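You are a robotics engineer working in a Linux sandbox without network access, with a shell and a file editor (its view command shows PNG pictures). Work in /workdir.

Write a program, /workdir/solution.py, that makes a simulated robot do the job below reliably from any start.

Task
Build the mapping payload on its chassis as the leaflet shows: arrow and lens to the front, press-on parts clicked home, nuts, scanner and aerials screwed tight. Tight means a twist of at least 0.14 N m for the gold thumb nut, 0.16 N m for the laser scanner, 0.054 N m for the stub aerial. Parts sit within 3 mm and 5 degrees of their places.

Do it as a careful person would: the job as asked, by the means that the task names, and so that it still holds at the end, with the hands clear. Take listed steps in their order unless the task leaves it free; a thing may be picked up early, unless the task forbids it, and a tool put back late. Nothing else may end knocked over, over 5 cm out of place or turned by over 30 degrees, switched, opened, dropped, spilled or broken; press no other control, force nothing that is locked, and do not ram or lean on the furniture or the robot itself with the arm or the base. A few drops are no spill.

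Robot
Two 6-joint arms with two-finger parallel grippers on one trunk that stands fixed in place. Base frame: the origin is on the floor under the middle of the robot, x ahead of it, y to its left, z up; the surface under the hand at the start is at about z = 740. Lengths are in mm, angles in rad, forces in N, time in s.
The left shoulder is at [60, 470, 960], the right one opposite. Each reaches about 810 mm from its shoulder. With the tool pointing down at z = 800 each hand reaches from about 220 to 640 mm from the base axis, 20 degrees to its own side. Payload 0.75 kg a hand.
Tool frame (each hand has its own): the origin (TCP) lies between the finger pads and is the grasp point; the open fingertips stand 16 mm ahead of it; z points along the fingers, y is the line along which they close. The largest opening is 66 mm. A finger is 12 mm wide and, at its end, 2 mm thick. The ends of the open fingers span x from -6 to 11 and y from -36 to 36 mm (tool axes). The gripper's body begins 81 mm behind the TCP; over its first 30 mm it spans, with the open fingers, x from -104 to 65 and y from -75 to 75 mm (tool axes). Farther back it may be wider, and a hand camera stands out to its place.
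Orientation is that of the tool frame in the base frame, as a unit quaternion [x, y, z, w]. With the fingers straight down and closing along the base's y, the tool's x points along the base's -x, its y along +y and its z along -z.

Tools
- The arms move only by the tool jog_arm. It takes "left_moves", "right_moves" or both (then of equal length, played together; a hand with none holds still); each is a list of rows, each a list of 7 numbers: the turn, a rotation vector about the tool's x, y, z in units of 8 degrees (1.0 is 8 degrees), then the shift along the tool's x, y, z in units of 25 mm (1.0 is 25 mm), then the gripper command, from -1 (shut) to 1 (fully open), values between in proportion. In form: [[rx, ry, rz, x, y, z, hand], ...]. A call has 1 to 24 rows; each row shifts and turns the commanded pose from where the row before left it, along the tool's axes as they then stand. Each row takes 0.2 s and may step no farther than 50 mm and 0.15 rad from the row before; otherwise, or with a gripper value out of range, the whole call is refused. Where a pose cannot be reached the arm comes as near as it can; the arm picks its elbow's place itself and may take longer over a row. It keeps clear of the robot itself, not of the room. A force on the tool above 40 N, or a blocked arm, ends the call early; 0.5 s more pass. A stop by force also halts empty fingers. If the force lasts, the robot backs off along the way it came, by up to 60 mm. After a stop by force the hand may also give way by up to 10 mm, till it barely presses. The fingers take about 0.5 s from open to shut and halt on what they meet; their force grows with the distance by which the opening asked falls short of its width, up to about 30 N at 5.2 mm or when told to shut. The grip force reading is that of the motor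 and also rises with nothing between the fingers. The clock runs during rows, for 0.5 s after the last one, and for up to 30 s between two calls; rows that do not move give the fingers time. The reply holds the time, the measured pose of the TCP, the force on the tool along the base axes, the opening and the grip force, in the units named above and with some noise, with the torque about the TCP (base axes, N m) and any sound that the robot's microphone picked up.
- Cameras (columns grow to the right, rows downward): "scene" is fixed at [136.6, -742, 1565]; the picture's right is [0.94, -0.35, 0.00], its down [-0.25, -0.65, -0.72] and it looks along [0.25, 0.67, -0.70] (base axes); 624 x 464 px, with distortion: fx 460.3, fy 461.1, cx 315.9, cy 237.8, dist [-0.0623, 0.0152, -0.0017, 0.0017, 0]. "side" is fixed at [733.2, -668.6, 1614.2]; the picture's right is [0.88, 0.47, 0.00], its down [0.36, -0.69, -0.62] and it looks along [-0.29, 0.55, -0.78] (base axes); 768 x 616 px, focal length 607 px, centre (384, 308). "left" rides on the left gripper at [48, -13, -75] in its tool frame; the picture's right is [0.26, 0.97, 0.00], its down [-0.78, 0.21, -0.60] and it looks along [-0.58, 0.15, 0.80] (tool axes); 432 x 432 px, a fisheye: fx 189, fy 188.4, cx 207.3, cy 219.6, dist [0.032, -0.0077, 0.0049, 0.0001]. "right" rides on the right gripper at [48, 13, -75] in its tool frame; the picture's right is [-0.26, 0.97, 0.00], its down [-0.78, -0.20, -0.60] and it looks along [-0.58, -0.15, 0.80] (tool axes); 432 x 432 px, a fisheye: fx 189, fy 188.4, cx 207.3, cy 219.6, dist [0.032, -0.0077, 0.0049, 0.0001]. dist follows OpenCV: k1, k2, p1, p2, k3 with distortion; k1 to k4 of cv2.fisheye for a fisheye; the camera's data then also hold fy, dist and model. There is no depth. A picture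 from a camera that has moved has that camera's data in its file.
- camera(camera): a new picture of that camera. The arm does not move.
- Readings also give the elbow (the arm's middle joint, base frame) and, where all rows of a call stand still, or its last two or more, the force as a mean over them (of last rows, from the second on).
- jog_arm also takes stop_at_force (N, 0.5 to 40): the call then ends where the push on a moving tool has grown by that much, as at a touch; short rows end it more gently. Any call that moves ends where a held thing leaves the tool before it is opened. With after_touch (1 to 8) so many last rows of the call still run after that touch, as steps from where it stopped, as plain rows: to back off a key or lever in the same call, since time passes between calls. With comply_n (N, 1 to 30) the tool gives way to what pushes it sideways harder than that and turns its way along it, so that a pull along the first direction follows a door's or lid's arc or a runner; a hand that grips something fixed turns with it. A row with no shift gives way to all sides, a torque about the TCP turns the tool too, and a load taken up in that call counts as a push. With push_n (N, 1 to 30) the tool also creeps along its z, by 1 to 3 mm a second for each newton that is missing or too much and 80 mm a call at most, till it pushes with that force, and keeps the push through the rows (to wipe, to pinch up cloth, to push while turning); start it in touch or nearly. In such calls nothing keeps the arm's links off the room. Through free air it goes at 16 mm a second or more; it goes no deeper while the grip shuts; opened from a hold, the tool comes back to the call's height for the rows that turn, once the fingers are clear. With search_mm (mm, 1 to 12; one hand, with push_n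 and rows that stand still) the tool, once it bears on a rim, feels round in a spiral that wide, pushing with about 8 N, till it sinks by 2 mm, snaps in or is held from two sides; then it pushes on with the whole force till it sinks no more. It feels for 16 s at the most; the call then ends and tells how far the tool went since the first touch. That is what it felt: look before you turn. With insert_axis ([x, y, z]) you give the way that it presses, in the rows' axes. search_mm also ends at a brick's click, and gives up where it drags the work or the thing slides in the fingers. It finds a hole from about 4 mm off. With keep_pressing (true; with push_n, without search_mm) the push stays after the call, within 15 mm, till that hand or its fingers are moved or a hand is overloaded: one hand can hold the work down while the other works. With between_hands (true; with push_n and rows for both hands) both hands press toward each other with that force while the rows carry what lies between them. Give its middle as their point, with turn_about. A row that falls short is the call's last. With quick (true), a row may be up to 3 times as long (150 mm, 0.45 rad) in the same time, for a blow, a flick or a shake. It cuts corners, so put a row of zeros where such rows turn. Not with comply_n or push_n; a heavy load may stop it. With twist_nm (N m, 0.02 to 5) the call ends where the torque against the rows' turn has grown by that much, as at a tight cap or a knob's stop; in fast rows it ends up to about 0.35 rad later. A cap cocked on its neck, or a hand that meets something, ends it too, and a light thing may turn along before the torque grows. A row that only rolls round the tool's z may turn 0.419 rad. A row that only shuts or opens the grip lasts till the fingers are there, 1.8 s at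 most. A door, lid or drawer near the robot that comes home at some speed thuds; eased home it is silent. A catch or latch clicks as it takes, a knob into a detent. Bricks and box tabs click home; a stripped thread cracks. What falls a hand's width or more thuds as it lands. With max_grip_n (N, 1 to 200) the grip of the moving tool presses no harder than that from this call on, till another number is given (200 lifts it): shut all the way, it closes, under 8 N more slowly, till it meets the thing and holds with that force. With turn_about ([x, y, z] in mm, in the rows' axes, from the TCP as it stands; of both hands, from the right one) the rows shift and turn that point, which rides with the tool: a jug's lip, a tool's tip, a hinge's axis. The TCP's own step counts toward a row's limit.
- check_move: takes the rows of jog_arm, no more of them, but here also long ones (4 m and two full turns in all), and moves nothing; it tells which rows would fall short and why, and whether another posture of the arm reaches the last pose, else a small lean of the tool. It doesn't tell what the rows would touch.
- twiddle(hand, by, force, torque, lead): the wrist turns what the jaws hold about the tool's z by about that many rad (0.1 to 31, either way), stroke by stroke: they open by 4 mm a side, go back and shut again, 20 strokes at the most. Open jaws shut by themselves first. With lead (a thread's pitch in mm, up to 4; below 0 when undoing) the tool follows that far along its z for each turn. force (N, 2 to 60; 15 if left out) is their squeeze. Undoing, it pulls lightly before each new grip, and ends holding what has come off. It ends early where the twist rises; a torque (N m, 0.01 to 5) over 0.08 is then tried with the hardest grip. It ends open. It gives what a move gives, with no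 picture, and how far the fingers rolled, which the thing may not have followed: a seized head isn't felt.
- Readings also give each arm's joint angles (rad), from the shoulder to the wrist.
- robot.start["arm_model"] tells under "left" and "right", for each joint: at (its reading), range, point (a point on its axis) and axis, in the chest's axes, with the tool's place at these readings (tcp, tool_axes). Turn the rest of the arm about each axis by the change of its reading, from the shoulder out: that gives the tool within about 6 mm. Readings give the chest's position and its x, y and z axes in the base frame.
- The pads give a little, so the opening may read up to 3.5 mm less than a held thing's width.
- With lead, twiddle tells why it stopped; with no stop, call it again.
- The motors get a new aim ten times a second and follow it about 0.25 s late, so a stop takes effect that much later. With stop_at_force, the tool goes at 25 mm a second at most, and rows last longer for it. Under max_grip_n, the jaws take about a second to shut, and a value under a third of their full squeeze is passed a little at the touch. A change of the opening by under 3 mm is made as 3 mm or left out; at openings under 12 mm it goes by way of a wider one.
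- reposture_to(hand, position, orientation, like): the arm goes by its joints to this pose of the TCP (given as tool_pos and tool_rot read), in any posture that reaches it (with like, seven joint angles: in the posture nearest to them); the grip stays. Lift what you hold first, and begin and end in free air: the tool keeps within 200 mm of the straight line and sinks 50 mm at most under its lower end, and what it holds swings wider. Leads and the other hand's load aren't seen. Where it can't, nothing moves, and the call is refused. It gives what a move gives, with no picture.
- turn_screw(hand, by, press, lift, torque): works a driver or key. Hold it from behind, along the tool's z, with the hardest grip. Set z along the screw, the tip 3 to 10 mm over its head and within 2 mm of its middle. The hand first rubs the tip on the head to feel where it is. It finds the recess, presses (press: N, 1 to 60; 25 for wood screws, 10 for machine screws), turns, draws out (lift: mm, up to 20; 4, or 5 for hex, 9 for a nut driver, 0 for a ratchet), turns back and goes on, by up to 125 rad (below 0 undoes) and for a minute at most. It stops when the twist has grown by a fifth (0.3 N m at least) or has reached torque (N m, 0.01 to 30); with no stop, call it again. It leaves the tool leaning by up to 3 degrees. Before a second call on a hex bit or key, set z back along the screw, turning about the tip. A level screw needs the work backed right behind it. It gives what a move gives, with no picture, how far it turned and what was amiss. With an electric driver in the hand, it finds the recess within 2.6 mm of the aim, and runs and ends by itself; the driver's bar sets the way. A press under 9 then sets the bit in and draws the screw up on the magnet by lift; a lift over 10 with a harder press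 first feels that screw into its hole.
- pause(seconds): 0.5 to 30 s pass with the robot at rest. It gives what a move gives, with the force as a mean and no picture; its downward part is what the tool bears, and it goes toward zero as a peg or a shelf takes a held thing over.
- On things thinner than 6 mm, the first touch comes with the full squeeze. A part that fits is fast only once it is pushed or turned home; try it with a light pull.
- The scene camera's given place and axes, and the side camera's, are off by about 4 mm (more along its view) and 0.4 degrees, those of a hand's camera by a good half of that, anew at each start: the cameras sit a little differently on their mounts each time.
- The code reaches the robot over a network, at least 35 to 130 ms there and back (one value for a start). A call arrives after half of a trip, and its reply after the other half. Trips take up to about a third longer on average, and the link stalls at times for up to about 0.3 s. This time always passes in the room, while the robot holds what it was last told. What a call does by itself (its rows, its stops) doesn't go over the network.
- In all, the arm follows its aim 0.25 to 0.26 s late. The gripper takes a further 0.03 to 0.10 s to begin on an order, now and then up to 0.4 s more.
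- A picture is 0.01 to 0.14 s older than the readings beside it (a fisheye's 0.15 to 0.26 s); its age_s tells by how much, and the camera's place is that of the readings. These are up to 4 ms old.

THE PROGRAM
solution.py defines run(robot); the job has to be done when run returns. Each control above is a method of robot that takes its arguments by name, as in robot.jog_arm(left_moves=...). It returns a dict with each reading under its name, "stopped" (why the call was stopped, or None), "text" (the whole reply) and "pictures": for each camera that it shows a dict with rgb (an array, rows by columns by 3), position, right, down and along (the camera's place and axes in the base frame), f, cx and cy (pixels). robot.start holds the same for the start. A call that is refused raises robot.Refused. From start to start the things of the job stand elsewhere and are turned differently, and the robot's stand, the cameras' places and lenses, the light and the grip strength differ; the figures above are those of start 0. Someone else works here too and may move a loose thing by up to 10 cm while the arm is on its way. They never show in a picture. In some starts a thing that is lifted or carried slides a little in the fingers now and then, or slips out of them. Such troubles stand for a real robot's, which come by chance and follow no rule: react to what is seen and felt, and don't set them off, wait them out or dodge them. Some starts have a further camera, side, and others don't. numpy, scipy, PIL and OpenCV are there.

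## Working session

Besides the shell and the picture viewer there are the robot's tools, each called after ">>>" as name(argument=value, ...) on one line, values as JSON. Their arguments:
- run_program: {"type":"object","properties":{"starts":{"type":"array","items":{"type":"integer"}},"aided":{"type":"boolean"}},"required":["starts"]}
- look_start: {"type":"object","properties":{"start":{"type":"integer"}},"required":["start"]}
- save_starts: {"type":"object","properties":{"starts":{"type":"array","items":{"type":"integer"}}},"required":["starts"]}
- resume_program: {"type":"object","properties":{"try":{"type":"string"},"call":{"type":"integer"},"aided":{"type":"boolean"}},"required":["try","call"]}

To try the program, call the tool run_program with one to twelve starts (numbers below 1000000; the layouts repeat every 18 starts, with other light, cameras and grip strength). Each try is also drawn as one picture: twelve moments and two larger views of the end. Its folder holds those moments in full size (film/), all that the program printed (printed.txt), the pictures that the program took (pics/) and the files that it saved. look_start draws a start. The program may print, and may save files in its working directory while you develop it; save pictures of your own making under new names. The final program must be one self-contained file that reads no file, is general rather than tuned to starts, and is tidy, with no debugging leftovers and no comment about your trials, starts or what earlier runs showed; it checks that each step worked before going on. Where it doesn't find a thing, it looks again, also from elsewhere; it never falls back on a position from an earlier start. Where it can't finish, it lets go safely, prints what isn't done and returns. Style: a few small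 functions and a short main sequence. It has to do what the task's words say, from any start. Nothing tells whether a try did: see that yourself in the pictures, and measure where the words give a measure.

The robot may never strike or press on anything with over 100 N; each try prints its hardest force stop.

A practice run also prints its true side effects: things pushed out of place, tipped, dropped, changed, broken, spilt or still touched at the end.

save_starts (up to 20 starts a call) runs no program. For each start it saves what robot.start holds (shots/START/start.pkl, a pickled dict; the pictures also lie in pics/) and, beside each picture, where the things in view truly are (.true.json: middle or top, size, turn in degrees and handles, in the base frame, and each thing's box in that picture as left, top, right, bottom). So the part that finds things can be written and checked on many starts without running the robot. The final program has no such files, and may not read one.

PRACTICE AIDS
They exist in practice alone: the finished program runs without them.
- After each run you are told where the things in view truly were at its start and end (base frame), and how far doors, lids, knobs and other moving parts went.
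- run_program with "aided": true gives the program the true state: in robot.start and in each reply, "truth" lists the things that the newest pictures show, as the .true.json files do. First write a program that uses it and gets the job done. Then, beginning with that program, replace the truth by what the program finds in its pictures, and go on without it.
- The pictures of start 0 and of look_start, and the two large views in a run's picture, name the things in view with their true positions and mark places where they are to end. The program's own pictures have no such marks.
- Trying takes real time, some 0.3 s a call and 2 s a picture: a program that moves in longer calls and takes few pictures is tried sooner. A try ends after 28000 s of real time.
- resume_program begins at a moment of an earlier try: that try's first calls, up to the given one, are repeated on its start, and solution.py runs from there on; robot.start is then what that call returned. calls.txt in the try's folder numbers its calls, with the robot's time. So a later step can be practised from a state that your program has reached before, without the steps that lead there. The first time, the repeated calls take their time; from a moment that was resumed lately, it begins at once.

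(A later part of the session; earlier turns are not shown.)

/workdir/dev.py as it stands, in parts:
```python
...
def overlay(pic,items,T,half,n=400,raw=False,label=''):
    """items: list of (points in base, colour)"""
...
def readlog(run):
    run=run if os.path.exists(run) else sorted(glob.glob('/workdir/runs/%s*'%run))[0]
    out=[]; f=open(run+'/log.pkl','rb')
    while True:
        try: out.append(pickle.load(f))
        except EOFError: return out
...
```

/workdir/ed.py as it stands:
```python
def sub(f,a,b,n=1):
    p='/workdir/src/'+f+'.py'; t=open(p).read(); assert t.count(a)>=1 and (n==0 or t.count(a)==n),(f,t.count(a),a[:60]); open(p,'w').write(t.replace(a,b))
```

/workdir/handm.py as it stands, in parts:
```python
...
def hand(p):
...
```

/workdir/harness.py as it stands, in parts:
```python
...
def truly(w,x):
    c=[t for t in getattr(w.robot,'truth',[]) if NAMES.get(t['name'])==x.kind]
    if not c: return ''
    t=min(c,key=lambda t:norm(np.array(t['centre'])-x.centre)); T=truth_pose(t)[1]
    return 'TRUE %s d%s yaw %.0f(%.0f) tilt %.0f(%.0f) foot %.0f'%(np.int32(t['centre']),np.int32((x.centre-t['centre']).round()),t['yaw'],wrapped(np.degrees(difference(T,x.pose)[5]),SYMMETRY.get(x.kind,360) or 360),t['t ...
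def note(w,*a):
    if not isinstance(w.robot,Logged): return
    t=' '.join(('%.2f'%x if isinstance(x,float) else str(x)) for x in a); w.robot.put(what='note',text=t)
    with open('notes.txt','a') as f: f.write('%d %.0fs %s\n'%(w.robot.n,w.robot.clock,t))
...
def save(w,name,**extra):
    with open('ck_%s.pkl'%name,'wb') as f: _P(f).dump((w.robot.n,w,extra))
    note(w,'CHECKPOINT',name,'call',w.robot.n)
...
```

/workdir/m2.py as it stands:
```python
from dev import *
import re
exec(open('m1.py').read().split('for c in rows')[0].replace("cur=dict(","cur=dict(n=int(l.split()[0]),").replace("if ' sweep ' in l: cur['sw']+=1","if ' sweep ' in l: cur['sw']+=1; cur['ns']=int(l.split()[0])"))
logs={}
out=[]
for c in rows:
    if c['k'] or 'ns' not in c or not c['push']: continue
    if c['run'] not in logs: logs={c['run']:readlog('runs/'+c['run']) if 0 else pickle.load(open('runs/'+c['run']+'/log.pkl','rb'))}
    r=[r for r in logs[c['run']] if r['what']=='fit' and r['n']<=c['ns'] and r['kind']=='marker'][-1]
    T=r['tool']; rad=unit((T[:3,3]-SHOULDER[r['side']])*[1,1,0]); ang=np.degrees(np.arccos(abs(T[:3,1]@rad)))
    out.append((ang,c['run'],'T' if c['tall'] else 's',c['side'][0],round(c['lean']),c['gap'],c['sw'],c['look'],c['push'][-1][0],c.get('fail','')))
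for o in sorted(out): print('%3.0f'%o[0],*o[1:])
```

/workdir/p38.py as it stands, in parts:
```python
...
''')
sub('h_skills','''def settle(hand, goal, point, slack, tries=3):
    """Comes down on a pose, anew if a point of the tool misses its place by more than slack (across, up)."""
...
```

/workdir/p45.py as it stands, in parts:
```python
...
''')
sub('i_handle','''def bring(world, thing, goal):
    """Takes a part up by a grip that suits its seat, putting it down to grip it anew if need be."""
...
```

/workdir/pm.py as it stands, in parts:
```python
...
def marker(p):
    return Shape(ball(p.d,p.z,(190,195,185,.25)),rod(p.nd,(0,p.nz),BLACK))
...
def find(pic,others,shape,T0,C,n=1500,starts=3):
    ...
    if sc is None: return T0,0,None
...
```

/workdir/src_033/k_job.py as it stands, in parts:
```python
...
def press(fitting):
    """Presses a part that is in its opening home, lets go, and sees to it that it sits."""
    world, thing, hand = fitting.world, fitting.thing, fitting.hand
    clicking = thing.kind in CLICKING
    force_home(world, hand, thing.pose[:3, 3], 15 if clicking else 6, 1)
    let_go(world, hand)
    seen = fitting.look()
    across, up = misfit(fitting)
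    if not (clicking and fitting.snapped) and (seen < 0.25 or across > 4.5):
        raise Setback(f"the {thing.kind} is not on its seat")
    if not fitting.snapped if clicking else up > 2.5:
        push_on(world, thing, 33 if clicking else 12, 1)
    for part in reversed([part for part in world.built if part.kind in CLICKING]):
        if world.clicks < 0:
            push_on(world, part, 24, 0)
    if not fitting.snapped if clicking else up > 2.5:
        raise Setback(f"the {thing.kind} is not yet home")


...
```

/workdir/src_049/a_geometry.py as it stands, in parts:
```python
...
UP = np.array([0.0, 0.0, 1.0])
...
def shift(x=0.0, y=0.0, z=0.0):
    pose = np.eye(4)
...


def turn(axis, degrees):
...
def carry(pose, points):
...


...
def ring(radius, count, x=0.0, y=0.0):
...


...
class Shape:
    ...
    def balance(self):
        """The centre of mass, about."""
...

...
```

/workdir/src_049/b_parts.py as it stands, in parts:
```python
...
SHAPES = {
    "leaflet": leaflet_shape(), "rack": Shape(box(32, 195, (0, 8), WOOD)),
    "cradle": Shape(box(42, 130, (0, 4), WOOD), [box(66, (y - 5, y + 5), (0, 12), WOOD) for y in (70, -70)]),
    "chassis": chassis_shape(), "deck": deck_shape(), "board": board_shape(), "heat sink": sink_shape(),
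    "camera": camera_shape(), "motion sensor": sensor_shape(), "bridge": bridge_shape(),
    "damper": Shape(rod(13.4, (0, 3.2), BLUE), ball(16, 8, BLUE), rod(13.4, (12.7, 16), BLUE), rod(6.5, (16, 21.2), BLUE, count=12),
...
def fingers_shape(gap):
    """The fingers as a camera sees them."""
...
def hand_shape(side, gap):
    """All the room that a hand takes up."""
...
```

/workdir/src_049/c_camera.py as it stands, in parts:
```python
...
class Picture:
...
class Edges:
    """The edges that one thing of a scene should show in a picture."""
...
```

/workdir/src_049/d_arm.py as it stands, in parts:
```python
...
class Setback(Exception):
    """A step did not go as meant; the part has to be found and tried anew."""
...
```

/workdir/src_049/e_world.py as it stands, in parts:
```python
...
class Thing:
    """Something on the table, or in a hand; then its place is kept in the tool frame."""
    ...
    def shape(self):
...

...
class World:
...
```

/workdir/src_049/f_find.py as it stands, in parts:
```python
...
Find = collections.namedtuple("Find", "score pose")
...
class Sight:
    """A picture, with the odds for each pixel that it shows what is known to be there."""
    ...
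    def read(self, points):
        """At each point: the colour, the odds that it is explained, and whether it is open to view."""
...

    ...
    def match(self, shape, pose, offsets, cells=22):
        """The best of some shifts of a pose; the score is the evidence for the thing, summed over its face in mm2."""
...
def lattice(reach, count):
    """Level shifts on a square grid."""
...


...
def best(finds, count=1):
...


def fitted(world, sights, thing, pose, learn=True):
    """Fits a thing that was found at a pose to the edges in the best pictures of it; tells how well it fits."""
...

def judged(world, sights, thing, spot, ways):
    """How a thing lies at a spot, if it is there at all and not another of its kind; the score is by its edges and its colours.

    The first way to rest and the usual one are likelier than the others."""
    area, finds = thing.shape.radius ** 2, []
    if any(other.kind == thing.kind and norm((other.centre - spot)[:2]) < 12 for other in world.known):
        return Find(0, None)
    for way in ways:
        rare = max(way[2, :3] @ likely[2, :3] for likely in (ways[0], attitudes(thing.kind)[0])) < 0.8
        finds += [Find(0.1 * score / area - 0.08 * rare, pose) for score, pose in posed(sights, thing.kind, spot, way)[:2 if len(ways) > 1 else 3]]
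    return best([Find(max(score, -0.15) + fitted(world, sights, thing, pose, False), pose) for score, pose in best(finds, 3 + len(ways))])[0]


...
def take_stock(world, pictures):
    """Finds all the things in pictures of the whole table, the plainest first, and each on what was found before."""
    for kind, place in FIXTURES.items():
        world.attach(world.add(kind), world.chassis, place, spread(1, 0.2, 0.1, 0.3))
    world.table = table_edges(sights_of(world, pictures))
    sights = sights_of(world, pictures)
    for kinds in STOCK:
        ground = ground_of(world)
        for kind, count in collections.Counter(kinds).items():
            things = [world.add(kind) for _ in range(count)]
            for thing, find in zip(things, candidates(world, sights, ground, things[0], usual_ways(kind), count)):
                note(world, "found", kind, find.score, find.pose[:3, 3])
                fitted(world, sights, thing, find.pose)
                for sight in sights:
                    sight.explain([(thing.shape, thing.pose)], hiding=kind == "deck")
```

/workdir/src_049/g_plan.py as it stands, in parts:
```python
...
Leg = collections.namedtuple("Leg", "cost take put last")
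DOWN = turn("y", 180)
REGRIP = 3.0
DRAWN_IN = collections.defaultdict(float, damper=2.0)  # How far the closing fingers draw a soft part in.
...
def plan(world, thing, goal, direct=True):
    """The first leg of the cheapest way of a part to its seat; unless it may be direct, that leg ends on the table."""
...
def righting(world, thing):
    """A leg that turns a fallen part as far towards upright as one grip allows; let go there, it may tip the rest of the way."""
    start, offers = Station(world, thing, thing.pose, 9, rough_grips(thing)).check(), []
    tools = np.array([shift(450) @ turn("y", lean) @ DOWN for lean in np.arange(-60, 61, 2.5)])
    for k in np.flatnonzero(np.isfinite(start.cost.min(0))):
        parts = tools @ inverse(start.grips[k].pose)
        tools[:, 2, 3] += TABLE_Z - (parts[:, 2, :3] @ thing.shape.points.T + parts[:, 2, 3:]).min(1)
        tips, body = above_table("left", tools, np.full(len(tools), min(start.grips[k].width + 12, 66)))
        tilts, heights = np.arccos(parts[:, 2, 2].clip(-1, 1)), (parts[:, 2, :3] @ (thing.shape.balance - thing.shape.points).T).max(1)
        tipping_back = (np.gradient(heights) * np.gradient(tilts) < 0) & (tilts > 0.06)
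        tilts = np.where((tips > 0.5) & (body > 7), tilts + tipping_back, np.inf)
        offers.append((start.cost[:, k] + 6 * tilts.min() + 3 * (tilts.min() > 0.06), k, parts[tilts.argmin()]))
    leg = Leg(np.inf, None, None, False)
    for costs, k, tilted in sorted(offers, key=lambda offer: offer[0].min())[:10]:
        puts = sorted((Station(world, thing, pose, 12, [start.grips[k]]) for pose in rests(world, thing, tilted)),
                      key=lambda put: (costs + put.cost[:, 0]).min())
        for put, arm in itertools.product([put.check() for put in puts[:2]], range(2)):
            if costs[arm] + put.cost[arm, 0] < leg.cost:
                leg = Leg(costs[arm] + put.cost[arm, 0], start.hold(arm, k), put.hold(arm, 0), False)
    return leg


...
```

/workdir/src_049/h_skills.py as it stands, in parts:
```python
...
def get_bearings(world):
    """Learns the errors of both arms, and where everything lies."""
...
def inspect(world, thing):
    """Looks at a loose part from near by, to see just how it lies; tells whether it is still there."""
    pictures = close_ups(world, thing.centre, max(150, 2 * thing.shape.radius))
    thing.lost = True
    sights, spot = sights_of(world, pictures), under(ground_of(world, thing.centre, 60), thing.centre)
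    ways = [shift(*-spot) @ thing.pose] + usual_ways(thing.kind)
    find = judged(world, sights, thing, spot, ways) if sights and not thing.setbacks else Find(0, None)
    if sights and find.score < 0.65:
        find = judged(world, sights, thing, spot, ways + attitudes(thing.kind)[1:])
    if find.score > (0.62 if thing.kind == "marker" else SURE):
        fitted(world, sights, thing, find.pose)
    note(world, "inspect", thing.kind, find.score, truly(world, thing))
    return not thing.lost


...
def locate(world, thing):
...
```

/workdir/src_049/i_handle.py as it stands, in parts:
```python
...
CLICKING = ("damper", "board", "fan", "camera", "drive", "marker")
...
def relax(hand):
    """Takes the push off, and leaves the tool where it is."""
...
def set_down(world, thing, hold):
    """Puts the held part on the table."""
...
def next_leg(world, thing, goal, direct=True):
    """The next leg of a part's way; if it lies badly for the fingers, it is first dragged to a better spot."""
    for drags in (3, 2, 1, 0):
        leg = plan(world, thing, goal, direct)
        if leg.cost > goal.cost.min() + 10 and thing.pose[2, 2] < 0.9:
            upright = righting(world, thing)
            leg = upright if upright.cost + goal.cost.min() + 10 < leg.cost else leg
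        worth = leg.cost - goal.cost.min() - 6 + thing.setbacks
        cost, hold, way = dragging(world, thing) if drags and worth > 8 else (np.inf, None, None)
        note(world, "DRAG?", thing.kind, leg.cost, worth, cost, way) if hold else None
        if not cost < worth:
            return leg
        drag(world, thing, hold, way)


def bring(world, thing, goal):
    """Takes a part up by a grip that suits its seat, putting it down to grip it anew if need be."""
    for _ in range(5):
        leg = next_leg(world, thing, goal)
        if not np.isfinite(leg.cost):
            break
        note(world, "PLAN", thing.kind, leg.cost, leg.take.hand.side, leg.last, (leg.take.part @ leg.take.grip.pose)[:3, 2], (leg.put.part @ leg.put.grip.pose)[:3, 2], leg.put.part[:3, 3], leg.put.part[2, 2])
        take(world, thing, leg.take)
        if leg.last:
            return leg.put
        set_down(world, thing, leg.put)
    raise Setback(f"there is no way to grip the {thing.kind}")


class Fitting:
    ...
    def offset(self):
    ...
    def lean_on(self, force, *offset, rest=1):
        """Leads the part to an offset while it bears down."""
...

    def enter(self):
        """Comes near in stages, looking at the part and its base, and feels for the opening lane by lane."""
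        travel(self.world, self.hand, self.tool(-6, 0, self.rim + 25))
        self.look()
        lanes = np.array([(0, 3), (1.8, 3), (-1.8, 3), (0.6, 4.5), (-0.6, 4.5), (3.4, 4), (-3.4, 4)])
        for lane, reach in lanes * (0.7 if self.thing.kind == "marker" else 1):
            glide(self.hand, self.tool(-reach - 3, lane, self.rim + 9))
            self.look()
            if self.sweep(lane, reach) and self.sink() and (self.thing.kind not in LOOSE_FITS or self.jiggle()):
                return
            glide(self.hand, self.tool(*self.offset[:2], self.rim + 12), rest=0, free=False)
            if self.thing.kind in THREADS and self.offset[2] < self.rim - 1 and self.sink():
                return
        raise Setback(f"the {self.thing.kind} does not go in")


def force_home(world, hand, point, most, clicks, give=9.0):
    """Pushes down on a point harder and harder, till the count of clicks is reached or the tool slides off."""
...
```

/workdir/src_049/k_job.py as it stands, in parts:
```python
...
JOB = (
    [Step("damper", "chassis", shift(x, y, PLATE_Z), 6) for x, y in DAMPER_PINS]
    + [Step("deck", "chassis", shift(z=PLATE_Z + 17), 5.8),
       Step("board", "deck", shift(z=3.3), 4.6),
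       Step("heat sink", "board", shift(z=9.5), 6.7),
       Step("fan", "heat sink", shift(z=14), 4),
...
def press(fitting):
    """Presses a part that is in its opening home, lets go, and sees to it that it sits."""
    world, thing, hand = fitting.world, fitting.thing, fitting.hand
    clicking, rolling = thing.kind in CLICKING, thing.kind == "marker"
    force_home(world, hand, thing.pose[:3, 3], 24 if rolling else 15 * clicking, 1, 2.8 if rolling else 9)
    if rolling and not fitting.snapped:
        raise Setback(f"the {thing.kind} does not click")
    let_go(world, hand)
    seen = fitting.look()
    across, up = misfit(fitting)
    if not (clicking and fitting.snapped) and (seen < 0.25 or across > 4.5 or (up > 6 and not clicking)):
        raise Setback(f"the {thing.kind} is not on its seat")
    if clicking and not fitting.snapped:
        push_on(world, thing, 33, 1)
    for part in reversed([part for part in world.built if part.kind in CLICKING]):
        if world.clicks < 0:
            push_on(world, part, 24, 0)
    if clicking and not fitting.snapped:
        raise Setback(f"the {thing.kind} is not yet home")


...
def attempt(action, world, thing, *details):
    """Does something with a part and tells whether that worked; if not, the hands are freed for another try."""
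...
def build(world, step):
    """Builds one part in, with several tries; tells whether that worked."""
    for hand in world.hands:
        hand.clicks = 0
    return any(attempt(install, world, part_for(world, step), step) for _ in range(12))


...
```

```bash
cd /workdir && grep -n "def readlog" -A12 dev.py; sed -i "s/readlog('runs\/'+c\['run'\]) if 0 else pickle.load(open('runs\/'+c\['run'\]+'\/log.pkl','rb'))/readlog(c['run'])/" m2.py && time python3 m2.py
```

```text
27:def readlog(run):
28-    run=run if os.path.exists(run) else sorted(glob.glob('/workdir/runs/%s*'%run))[0]
29-    out=[]; f=open(run+'/log.pkl','rb')
30-    while True:
31-        try: out.append(pickle.load(f))
32-        except EOFError: return out
33-def shapeof(k): return SHAPES.get(k)
34-def fitview(log,i,half=None,n=330,bare=False):
35-    """overlay of fit record i: red = before, green = after"""
36-    r=log[i]; c=[x for x in log[:i] if x['what']=='camera'][-1]; pic=Picture(c['reply']['pictures'][r['side']]); pic.balance([(shapeof(k),p) for k,p in r['things']])
37-    items=[]
38-    for col,cam,T in (((0,0,255),r['cam0'],r['before']),((0,255,0),r['cam'],r['after'])):
39-        sc=[(shapeof(k),p) for k,p in r['things'] if shapeof(k)]+[(fingers_shape(round(r['gap']*2)/2),r['tool'])]
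  1 042_start76 T r 0 17.1 1 -0.47 -0.46  2.56 9 
  2 044_start110 T r 11 17.4 3 -0.04 -1.36  4.5  18 
  3 049_start308 T r 11 17.5 1  0.18 -0.65  2.92 18 
  3 049_start314 s l 0 17.4 1 -0.26  1.03  1.85 24 
  3 049_start310 T r 0 17.2 1 -0.58 -0.92  3.25 9 
  3 042_start80 s l 0 17.3 1 -0.49  0.86  1.94 12 
  7 049_start307 T r 20 17.3 1 -0.48 -1.9   0.38 15 
  7 040_start91 T r 24 17.2 1  0.54 -0.18  3.2  18 
 12 044_start97 s l 40 17.3 1 -0.07 -0.27  1.64 12 
 15 040_start83 T r 24 17.5 3 -0.32 -1.33  1.   12 
 16 049_start317 T r 24 17.6 1  0.54 -0.13  3.38 9 
 16 049_start306 T r 11 17.3 1 -0.06 -0.71  2.34 9 
 16 042_start72 T r 11 17.3 1 -0.22 -0.4   2.56 9 
 16 040_start79 s l 41 17.2 1  0.56 -0.45  1.99 12 
 17 049_start313 s l 41 17.3 3  0.28 -1.    1.39 9 
 17 040_start84 T r 35 17.4 1 -0.   -1.25 -0.1  9 
 17 040_start90 T r 11 17.2 1  0.06 -0.88  3.28 24  the marker does not click
 17 049_start318 T r 35 17.3 1  0.29 -1.03 -0.7  9 
 24 040_start88 T r 11 17.6 3  0.38 -1.36  4.22 24 
 25 044_start106 T r 11 17.4 3  0.04 -1.39  2.22 12 
 25 040_start89 T r 11 17.6 1  0.78 -1.42  2.4  9 
 25 042_start71 T r 11 17.5 1 -0.11 -0.99  2.96 9 
 27 048_start213 T r 8 17.6 5 -1.43 -2.04  4.15 24  the marker does not click 
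 28 042_start87 T r 11 17.6 3 -1.74 -2.03  2.79 6 
 29 042_start85 T r 11 17.5 3 -2.29 -2.83  2.87 12 
 30 049_start319 T r 11 17.7 3 -1.62 -2.51  2.42 9 
 40 044_start95 s l 35 17.2 3 1.5  0.92 1.98 24  the marker does not click 
 40 049_start311 s l 35 17.3 3 1.43 0.67 2.05 24  the marker does not click 
 40 042_start77 s l 35 17.3 3 -1.63 -2.51  2.02 21 
 43 044_start96 s l 0 17.2 3 -1.86 -2.    1.63 9 
 44 042_start60 T r 0 17.4 1 -0.96  1.9   2.85 21 
 44 044_start96 T r 0 17.2 1 -1.24  1.27  2.56 12 
 46 049_start307 s l 20 17.4 2 -2.46  1.47  2.35 12 
 46 044_start95 T r 0 17.3 1 -1.87  2.1   2.55 24 
 47 040_start91 s l 20 17.4 2 -2.39  1.72  2.25 9 
 47 042_start86 T r 0 17.7 2 -1.64  1.91  1.69 9 
 47 042_start77 T r 0 17.5 2 -1.78  1.81  2.43 6 
 48 044_start104 T r 0 17.6 2 -1.24  1.58  2.47 24 
 50 049_start309 s l 20 17.3 3 -1.93 -2.3   2.19 9 
 50 044_start110 s l 20 17.4 1 -2.83  1.36  2.01 12 
 51 044_start100 T r 16 17.1 1 -1.95  1.98  2.09 12 
 53 040_start83 s r 0 17.3 1 1.27 0.73 2.09 12 
 55 044_start107 T r 0 17.5 1 -1.4   1.31  4.45 21  the marker does not click 
 61 042_start85 s r 35 17.3 1 -2.72  0.98  1.39 12 
 61 044_start106 s l 20 17.4 3 -1.85 -1.2   1.66 12 
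 62 049_start321 s r 24 17.3 1  0.25 -0.59  2.63 12 
 62 042_start71 s l 20 17.1 1 1.91 0.74 3.33 24  the marker does not click 
 62 048_start213 s r 24 17.2 1 -0.46 -0.3   2.14 12 
 62 049_start319 s r 35 17.3 1 -0.49 -0.41  3.02 6 
 62 049_start314 T l 46 17.4 1 -2.29 -1.29  0.76 12 
 62 044_start107 s l 20 17.3 1 -0.95 -1.09  4.91 24  the marker does not click 
 62 042_start87 s r 24 17.3 1 -0.53 -0.27  2.14 12 
 62 040_start88 s l 20 17.2 1 -2.34 -0.98  1.55 12 
 62 040_start89 s l 20 17.3 1 -2.6  -1.74  1.92 12 
 63 042_start80 T l 41 17.3 1 -2.48 -1.42  1.1  9 
 68 049_start317 s r 11 17.2 1 -2.84  1.32  2.88 12 
 69 044_start101 s r 11 17.2 1 -2.04  1.37  2.29 9 
 72 049_start321 T r 0 17.6 1 -2.05 -0.52  2.33 9 
 73 049_start311 T l 55 17.0 1 -2.38 -2.04  0.84 24  the marker does not click 
 75 040_start78 s r 35 17.6 1 -0.4  -0.34  2.36 12 
 75 042_start60 s r 35 17.4 1 -0.94 -0.19  2.49 9 
 77 049_start308 s r 26 17.1 1 -3.05  0.96  2.37 12 
 78 044_start104 s r 40 17.6 1 -3.89  1.11  1.51 9 
 78 042_start72 s r 35 17.5 1 -0.61 -0.44  3.94 18 
 78 040_start90 s r 35 17.5 1 -0.43 -0.13  2.73 12 
 78 042_start86 s r 40 17.4 1 -3.32  0.89  1.49 9 
 78 049_start306 s r 41 17.6 1 -0.32  0.4   2.32 9 
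 79 042_start76 s r 40 17.4 1 -2.09  0.48  1.9  9 
 79 044_start94 s r 40 17.4 1 -0.7  -0.25  2.01 9 
 79 049_start318 s r 41 17.3 1 -0.11 -0.35  1.9  9 
 79 049_start310 s r 40 17.5 1 -0.33  0.15  1.08 9 
 79 040_start84 s r 41 17.4 1 -0.64 -0.4   2.41 9 
 82 040_start93 T l 45 17.6 1 -2.19 -0.33  0.56 12 
 83 044_start100 s r 45 17.4 1 -2.16  0.16  2.56 12 
 84 040_start81 s l 11 17.4 1 -2.94  0.06  3.04 24 
 84 044_start99 s l 11 17.5 1 -2.1  -0.09  2.54 6 
 84 040_start93 s l 14 19.4 3  2.68 -0.59  3.33 24  the marker does not click
 84 049_start309 T r 11 17.3 1 -2.96 -0.01  2.28 9 
 85 040_start79 T r 11 17.2 4 -2.45  0.52  2.74 6 
 85 044_start97 T r 11 17.3 1 -2.34  0.71  2.38 18 
 85 049_start313 T r 11 17.3 1 -2.62  0.33  2.4  12 
 86 044_start98 T r 0 17.3 1 -1.86  0.95  2.57 21 
 87 044_start94 T r 11 17.4 1 -1.52  0.31  2.76 21 
 88 040_start78 T r 11 17.3 1 -4.18  0.73  3.27 24  the marker does not click
 90 040_start81 T r 11 17.4 1 -2.27  0.43  1.89 12 
 90 044_start99 T r 11 17.5 1 -2.09  0.24  1.74 9 
real	0m34.769s
user	0m16.042s
sys	0m3.162s
```

```bash
cd /workdir && cat harness.py | head -90; cat ts.py | head -40
```

```text
# ---- development harness (logging, checkpoints, truth) ----
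import pickle,time,io,traceback
np.set_printoptions(precision=2,suppress=True,linewidth=200)
NAMES={'marker ball':'marker','sensor deck':'deck','red heat sink':'heat sink','orange motion sensor':'motion sensor','blue bridge':'bridge','blue damper':'damper','computer board':'board','small fan':'fan','white camera':'camera','gold thumb nut':'nut','laser scanner':'scanner','red data drive':'drive','stub aerial':'aerial'}
def truth_pose(t):
    k=NAMES[t['name']]; sh=SHAPES[k]; R=turn('z',t['yaw']+90)
    if t['tilt']>80 and k in LYING: R=turn('z',t['yaw']+{'damper':180,'drive':270,'camera':180}[k])@LYING[k]; R[:3,3]=0
    T=shift(*t['centre'])@R@shift(*-sh.centre)
    if k not in('deck','aerial'): T[2,3]=740+(LYING[k][2,3] if t['tilt']>80 and k in LYING else 0)
    return k,T
def listed(t): return t['things'] if isinstance(t,dict) else (t or [])
class Logged:
    def __init__(s,robot,n=0):
        s.robot=robot; s.start=robot.start; s.Refused=robot.Refused; s.n=n; s.f=open('log.pkl','wb'); s.world=None; s.truth=listed(robot.start.get('truth')); s.clock=0
    def put(s,**k): pickle.dump(dict(n=s.n,**k),s.f); s.f.flush()
    def __getattr__(s,name):
        if name.startswith('_'): raise AttributeError(name)
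        def call(**k):
            r=getattr(s.robot,name)(**k); s.n+=1; s.clock=r.get('clock',s.clock)
            if r.get('truth'): s.truth=listed(r['truth'])
            if r.get('heard') or r.get('stopped'): open('notes.txt','a').write('%d %.0fs ** %s %s\n'%(s.n,s.clock,r.get('heard'),(r.get('stopped') or '')[:150]))
            s.put(what=name,args=k,reply={a:b for a,b in r.items() if a!='pictures' or name=='camera'},aims={h.side:h.aim.copy() for h in s.world.hands} if s.world else None)
            return r
        return call
_fit=World.fit
def _logfit(w,pic,thing,*a,**k):
    before=(thing or pic.hand).pose.copy(); cam0=w.camera_pose(pic.hand); w.surprise=-1; q=_fit(w,pic,thing,*a,**k)
    if isinstance(w.robot,Logged) and k.get('learn',True):
        w.robot.put(what='fit',shot=getattr(pic,'shot',None),side=pic.hand.side,kind=thing.kind if thing else 'fingers',q=q,surprise=w.surprise,before=before,cam0=cam0,after=(thing or pic.hand).pose.copy(),cam=w.camera_pose(pic.hand),
            tool=pic.hand.pose.copy(),gap=pic.hand.gap,things=[(t.kind,t.pose.copy()) for t in w.things if not t.lost],index=[t for t in w.things if not t.lost].index(thing) if thing else -1)
    return q
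World.fit=_logfit
_shoot=World.shoot
def _logshoot(w,hand):
    p=_shoot(w,hand); p.shot=w.robot.n; return p
World.shoot=_logshoot
DEG=np.array([1,1,1,57.3,57.3,57.3])
def truly(w,x):
    c=[t for t in getattr(w.robot,'truth',[]) if NAMES.get(t['name'])==x.kind]
    if not c: return ''
    t=min(c,key=lambda t:norm(np.array(t['centre'])-x.centre)); T=truth_pose(t)[1]
    return 'TRUE %s d%s yaw %.0f(%.0f) tilt %.0f(%.0f) foot %.0f'%(np.int32(t['centre']),np.int32((x.centre-t['centre']).round()),t['yaw'],wrapped(np.degrees(difference(T,x.pose)[5]),SYMMETRY.get(x.kind,360) or 360),t['tilt'],np.degrees(np.arccos(x.pose[2,2].clip(-1,1))),t['foot_top_z'][0])
def note(w,*a):
    if not isinstance(w.robot,Logged): return
    t=' '.join(('%.2f'%x if isinstance(x,float) else str(x)) for x in a); w.robot.put(what='note',text=t)
    with open('notes.txt','a') as f: f.write('%d %.0fs %s\n'%(w.robot.n,w.robot.clock,t))
class _P(pickle.Pickler):
    def persistent_id(s,o):
        if isinstance(o,Logged): return ('robot',)
        if isinstance(o,Shape):
            for k,v in SHAPES.items():
                if v is o: return ('shape',k)
        if isinstance(o,type) and o.__name__ in('World','Hand','Thing','Shape','Solid','Grip','Hold','Leg'): return ('class',o.__name__)
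def save(w,name,**extra):
    with open('ck_%s.pkl'%name,'wb') as f: _P(f).dump((w.robot.n,w,extra))
    note(w,'CHECKPOINT',name,'call',w.robot.n)
def load(rb,path):
    class U(pickle.Unpickler):
        def persistent_load(s,p): return rb if p[0]=='robot' else SHAPES[p[1]] if p[0]=='shape' else globals()[p[1]]
    n,w,extra=U(open(path,'rb')).load()
    if isinstance(rb,Logged): rb.n=n; rb.world=w
    return w,extra
def run(robot):
    rb=Logged(robot)
    try: experiment(rb)
    except Exception: print(traceback.format_exc()[-700:])
"""best screwing holds per chassis place, with everything else built"""
from pl import *
for run in sys.argv[1:]:
    w=stocked(run); out=[]
    for st in JOB:
        base=base_of(w,st); seat=base.pose@st.seat; x=part_for(w,st)
        if st.kind in THREADS:
            g=Turning(w,x,seat,8).check(); h=g.hold(*lowest(g.cost))
            T=np.array([about(seat[:3,3],-a)@h.part@h.grip.pose for a in range(0,h.stroke+1,5)]); J=solve(h.hand.side,T)-h.hand.errors[OFFSETS]
            out.append('%s %s l%.0f s%d e%.2f w%.2f z%.0f c%.1f'%(st.kind[:3],h.hand.side[0],lean(T[0]),h.stroke,J[:,2].min(),leeway(J).min(),carry(h.grip.pose,TIP)[2],g.cost.min()))
        x.place=seat; w.built.append(x)
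    print('L%02d'%(int(run.split('start')[1])%18),np.int32(w.chassis.pose[:2,3]),' | '.join(out),flush=True)
```

```bash
cd /workdir && python3 - <<'E'
from ed import sub
sub('f_find','''def judged(world''','''def by_stem(sights, marker):
    """The pose of a marker whose ball was found: only its dark stem shows how it is turned, and a hidden one is likeliest below."""
    ball, finds = carry(marker.pose, 12 * UP), []
    for tilt in range(0, 181, 20):
        for yaw in np.arange(0, 360, 15 / max(np.sin(np.radians(tilt)), 0.04)):
            pose = shift(*ball) @ turn("z", yaw) @ turn("y", tilt) @ shift(z=-12)
            finds.append(Find(sum(sight.match(marker.shape, pose, lattice(1, 3), 30).score for sight in sights) - 0 * (tilt > 0), pose))
    return finds


def judged(world''')
E
cat > m3.py <<'E'
from dev import *
import time
ims=[]
for run in sys.argv[1:]:
    log=readlog(run)
    for i,r in enumerate(log):
        if r['what']=='note' and r['text'].startswith('inspect marker') and log[i-1]['what']=='fit':
            fits=[x for x in log[i-2:i] if x['what']=='fit']; sights=[]; pics=[]
            for f in fits:
                c=[x for x in log[:i] if x['what']=='camera' and x['n']==f['shot']][-1]; p=Picture(c['reply']['pictures'][f['side']]); p.pose=f['cam']
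                sc=[(SHAPES[k],T) for j,(k,T) in enumerate(f['things']) if j!=f['index']]+[(fingers_shape(round(f['gap']*2)/2),f['tool']),(hand_shape('left',66),shift(300,1450,960))]
                p.balance(sc); sights.append(Sight(p,sc)); pics.append(p)
            m=Thing('marker',None); m.place=fits[-1]['after']; t=time.time(); F=by_stem(sights,m); b=best(F)[0]
            tilt=lambda T:np.degrees(np.arccos(T[2,2].clip(-1,1)))
            lab='%s:%d %.0f>%.0f +%.0f'%(run[-3:],r['n'],tilt(m.pose),tilt(b.pose),b.score-F[0].score); print(lab,'%.1fs'%(time.time()-t),r['text'][:20],'z %.0f'%carry(m.pose,12*UP)[2],'up %.0f'%F[0].score,flush=True)
            for p in pics:
                e=Edges(p,[(m.shape,b.pose)],0,100); ims.append(overlay(p,[(carry(b.pose,e.points),(0,255,0))],carry(b.pose,12*UP),20,150,label=lab))
cols=12; ims+=[0*ims[0]]*(-len(ims)%cols)
cv2.imwrite('v/m.png',np.vstack([np.hstack(ims[i:i+cols]) for i in range(0,len(ims),cols)]))
E
head -12 dev.py; python3 m3.py 049_start311 044_start107 044_start95 049_start306 049_start319
```

```text
"""Loads the source parts into one namespace for offline work."""
import os,glob,pickle,json,sys,time
os.environ['OMP_NUM_THREADS']=os.environ['OPENBLAS_NUM_THREADS']='1'
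for _f in sorted(glob.glob('/workdir/src/[a-y]_*.py')): exec(compile(open(_f).read(),_f,'exec'))
np.set_printoptions(precision=2,suppress=True,linewidth=200)
from plot import grid,panel
def overlay(pic,items,T,half,n=400,raw=False,label=''):
    """items: list of (points in base, colour)"""
    eye=pic.pose[:3,3]; z=np.array(T,float)-eye; d=norm(z); z/=d; x=np.cross(z,UP)
    if norm(x)<.2: x=-pic.pose[:3,0]-z*(z@-pic.pose[:3,0])
    x=unit(x); y=np.cross(z,x); f=n/2/half*d
    g=(np.stack(np.meshgrid(np.arange(n),np.arange(n)),-1)-n/2+.5)/f
311:101 0>0 +0 0.7s inspect marker 1.09  z 752 up 1255
311:107 0>0 +0 0.8s inspect marker 1.08  z 752 up 1248
311:1325 0>0 +0 0.7s inspect marker 1.05  z 752 up 1161
311:1407 0>120 +574 0.7s inspect marker 0.71  z 752 up 809
311:1541 0>120 +267 0.7s inspect marker 0.83  z 752 up 950
311:1661 66>120 +319 0.7s inspect marker 0.84  z 749 up 1006
311:1749 0>100 +235 0.7s inspect marker 0.94  z 752 up 1032
311:1812 66>100 +312 0.7s inspect marker 0.97  z 749 up 1017
311:1865 0>60 +2 0.7s inspect marker 0.98  z 752 up 1053
311:1921 66>120 +533 0.7s inspect marker 0.97  z 749 up 965
311:1957 160>160 +660 0.7s inspect marker 0.80  z 749 up 519
311:2031 66>60 +293 0.7s inspect marker 1.12  z 749 up 1085
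311:2096 66>60 +280 0.7s inspect marker 1.13  z 749 up 1090
311:2153 70>120 +564 0.7s inspect marker 1.00  z 750 up 821
311:2200 66>100 +353 0.7s inspect marker 1.06  z 749 up 982
311:2287 0>100 +242 0.7s inspect marker 0.84  z 752 up 1005
311:2420 66>80 +347 0.7s inspect marker 1.04  z 749 up 971
311:2472 66>120 +471 0.7s inspect marker 0.98  z 749 up 1001
311:2549 160>160 +667 0.7s inspect marker 0.99  z 749 up 614
311:2625 90>80 +290 0.7s inspect marker 1.05  z 749 up 1110
107:1630 0>20 +1 0.7s inspect marker 0.75  z 752 up 692
107:1751 0>40 +1 0.7s inspect marker 0.72  z 752 up 536
107:1793 66>40 +221 0.7s inspect marker 1.07  z 749 up 1005
107:1875 0>20 +1 0.7s inspect marker 0.67  z 752 up 165
t95:101 0>20 +13 0.7s inspect marker 1.15  z 752 up 1327
t95:107 0>20 +17 0.7s inspect marker 1.14  z 752 up 1325
t95:1200 0>0 +0 0.7s inspect marker 1.03  z 752 up 1149
t95:1297 159>140 +567 0.7s inspect marker 0.87  z 749 up 608
t95:1328 66>60 +271 0.7s inspect marker 1.03  z 749 up 1049
t95:1367 0>60 +6 0.7s inspect marker 0.99  z 752 up 1130
306:1229 0>40 +16 0.7s inspect marker 0.86  z 752 up 928
306:1270 0>20 +22 0.7s inspect marker 0.85  z 752 up 947
319:101 0>20 +14 0.8s inspect marker 1.09  z 752 up 1214
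319:107 0>20 +40 0.7s inspect marker 1.08  z 752 up 1262
319:1096 0>20 +31 0.7s inspect marker 1.13  z 752 up 1274
319:1136 0>20 +3 0.7s inspect marker 0.97  z 752 up 1064
```

View /workdir/v/m.png

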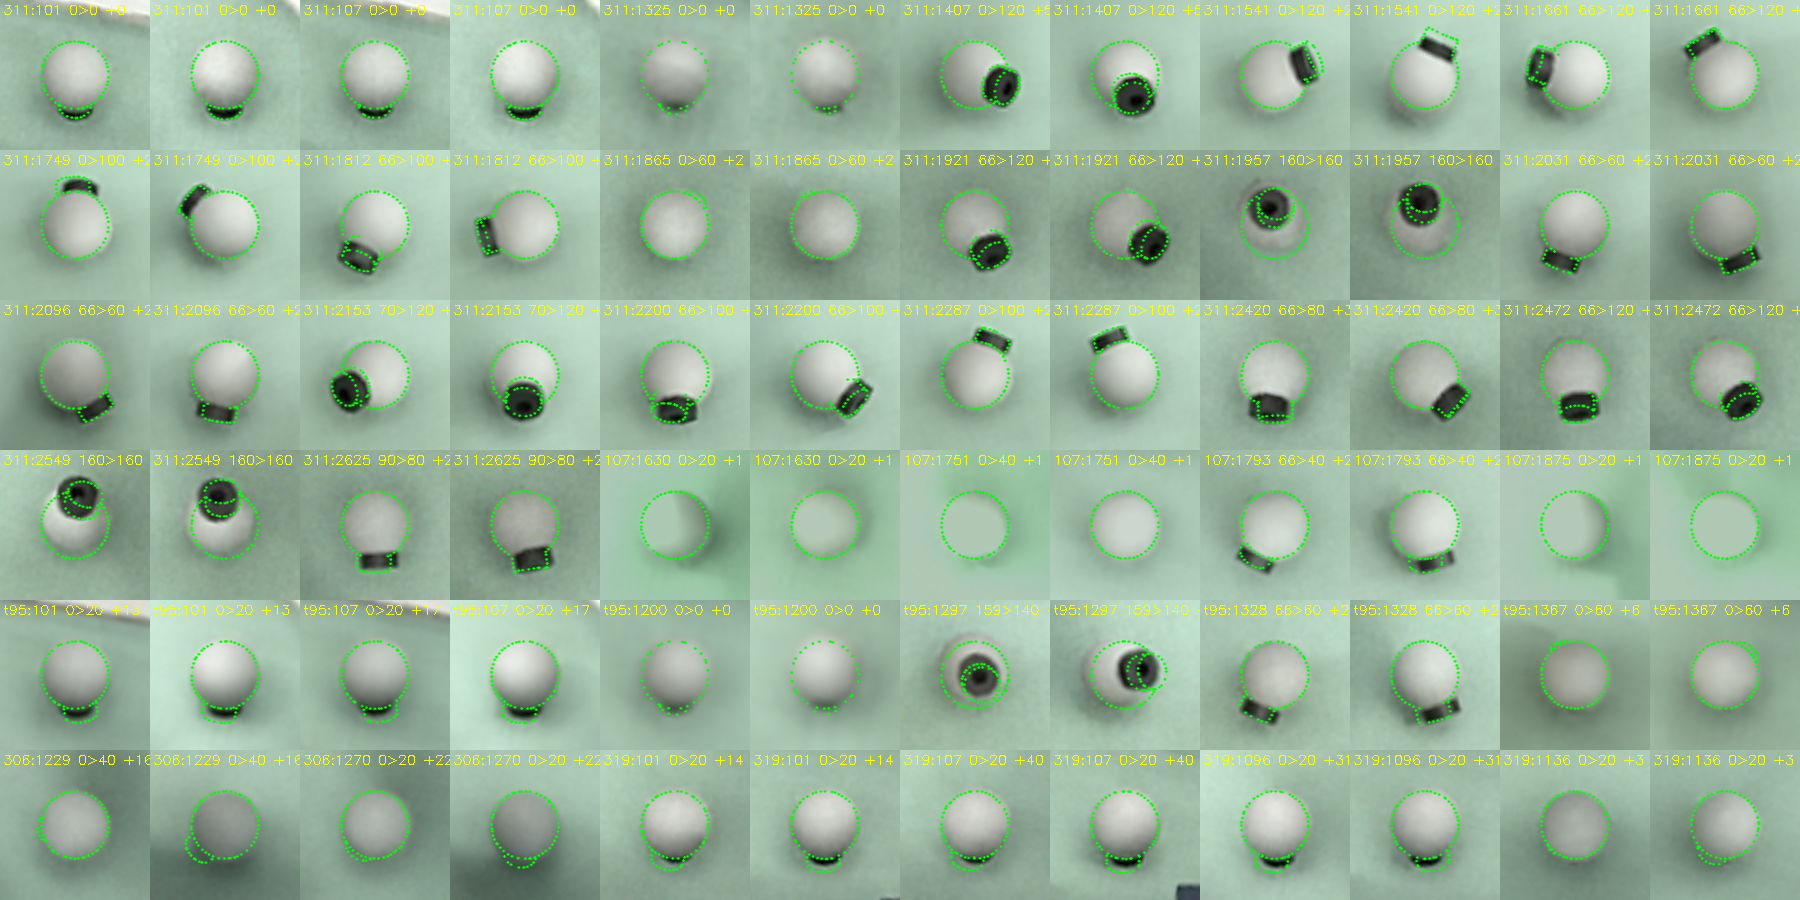

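```bash
cd /workdir && python3 - <<'E'
from ed import sub
import re
s=open('src/f_find.py').read()
a=s.index('def by_stem'); b=s.index('def judged(world')
s=s[:a]+'''def by_stem(sights, marker):
    """The pose of a marker whose ball was found. Only the dark stem shows whether it stands, or at what slant it lies."""
    ball, foot = carry(marker.pose, 12 * UP), carry(marker.pose, marker.shape.points)[:, 2].min()
    back = np.mean([sight.picture.pose[:3, 3] for sight in sights], 0) - ball
    finds = []
    for tilt, yaw in [(0, 0), *itertools.product(range(66, 180, 10), range(0, 360, 10))]:
        rise = foot + (9 if tilt else 12) - ball[2]
        pose = shift(*ball + back * rise / back[2]) @ turn("z", yaw) @ turn("y", tilt) @ shift(z=-12)
        finds.append(Find(np.mean([sight.match(marker.shape, pose, lattice(0.6, 3), 30).score for sight in sights]) - 55 * bool(tilt), pose))
    return best(finds)[0].pose


'''+s[b:]
open('src/f_find.py','w').write(s)
sub('h_skills','''        fitted(world, sights, thing, find.pose)
    note(world, "inspect"''','''        fitted(world, sights, thing, find.pose)
        if thing.kind == "marker":
            fitted(world, sights, thing, by_stem(sights, thing))
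    note(world, "inspect"''')
sub('h_skills','''thing.kind, find.score, truly(world, thing))
    return not''','''thing.kind, find.score, thing.pose[2, 2], truly(world, thing))
    return not''')
sub('i_handle','''        leg = plan(world, thing, goal, direct)
        if leg.cost >''','''        leg = NO_LEG if thing.kind == "marker" and thing.pose[2, 2] < 0.9 else plan(world, thing, goal, direct)
        if leg.cost >''')
sub('g_plan','''    leg = Leg(np.inf, None, None, False)
''','''    leg = NO_LEG
''')
sub('g_plan','''DOWN = turn("y", 180)
''','''NO_LEG = Leg(np.inf, None, None, False)
DOWN = turn("y", 180)
''')
sub('i_handle','''        set_down(world, thing, leg.put)
    raise Setback(f"there is no way''','''        set_down(world, thing, leg.put)
        if thing.kind == "marker":
            locate(world, thing)
    raise Setback(f"there is no way''')
sub('i_handle','''    def enter(self):''','''    def wriggle(self):
        """Circles under a growing push till a part that sticks on its pin clicks, or gives way in the fingers."""
        start = self.offset
        for force, spot in itertools.product((9, 13, 17), ring(1.4, 5)):
            if self.snapped or self.hand.stopped or self.offset[2] < min(start[2] - 2.5, 0):
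                break
            self.lean_on(force, *start[:2] + spot, self.offset[2])
            note(self.world, "wriggle", force, self.offset, self.hand.force, self.snapped)

    def enter(self):''')
sub('k_job','''    clicking, rolling = thing.kind in CLICKING, thing.kind == "marker"
    force_home(world, hand, thing.pose[:3, 3], 24 if rolling else 15 * clicking, 1, 2.8 if rolling else 9)
    if rolling and not fitting.snapped:
        raise Setback(f"the {thing.kind} does not click")
''','''    clicking = thing.kind in CLICKING
    force_home(world, hand, thing.pose[:3, 3], 9 if thing.kind == "marker" else 15 * clicking, 1)
    if thing.kind == "marker":
        fitting.wriggle()
        force_home(world, hand, thing.pose[:3, 3], 24, 1, 2)
        if not fitting.snapped:
            raise Setback("the marker does not click")
''')
sub('k_job','range(12))','range(20))')
E
sed -i 's/F=by_stem(sights,m); b=best(F)\[0\]/b=Find(0,by_stem(sights,m)); F=[b]/' m3.py
cat > e15.py <<'E'
_letgo=let_go
def experiment(rb):
    global let_go
    w=World(rb); rb.world=w; get_bearings(w)
    def lg(world,hand,slack=8):
        if slack==8 and world.clicks>0:
            relax(hand); raise Setback('CLICKED')
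        _letgo(world,hand,slack)
    let_go=lg
    for i in range(N):
        save(w,'t%d'%i,step=15)
        for h in w.hands: h.clicks=0
        x=[t for t in w.things if t.kind=='marker'][i//2%2]
        x.setbacks=min(x.setbacks,1)
        attempt(install,w,x,JOB[15+i%2])
N=10
E
python3 m3.py 049_start311 044_start107 044_start95 049_start306 049_start319 | awk '{printf "%s %s; ",$1,$2}'; grep -n "def ring" -A4 src/a_geometry.py; python3 build.py e15.py
```

```text
311:101 0>0; 311:107 0>0; 311:1325 0>0; 311:1407 0>116; 311:1541 0>126; 311:1661 66>116; 311:1749 0>86; 311:1812 66>96; 311:1865 0>0; 311:1921 66>116; 311:1957 160>166; 311:2031 66>66; 311:2096 66>66; 311:2153 70>116; 311:2200 66>86; 311:2287 0>106; 311:2420 66>86; 311:2472 66>116; 311:2549 160>166; 311:2625 90>86; 107:1630 0>0; 107:1751 0>0; 107:1793 66>66; 107:1875 0>0; t95:101 0>0; t95:107 0>0; t95:1200 0>0; t95:1297 159>146; t95:1328 66>66; t95:1367 0>0; 306:1229 0>0; 306:1270 0>0; 319:101 0>0; 319:107 0>0; 319:1096 0>0; 319:1136 0>0; 114:def ring(radius, count, x=0.0, y=0.0):
115-    angles = np.arange(count) * 2 * np.pi / count
116-    return np.c_[x + radius * np.cos(angles), y + radius * np.sin(angles)]
117-
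118-
2563 lines
```

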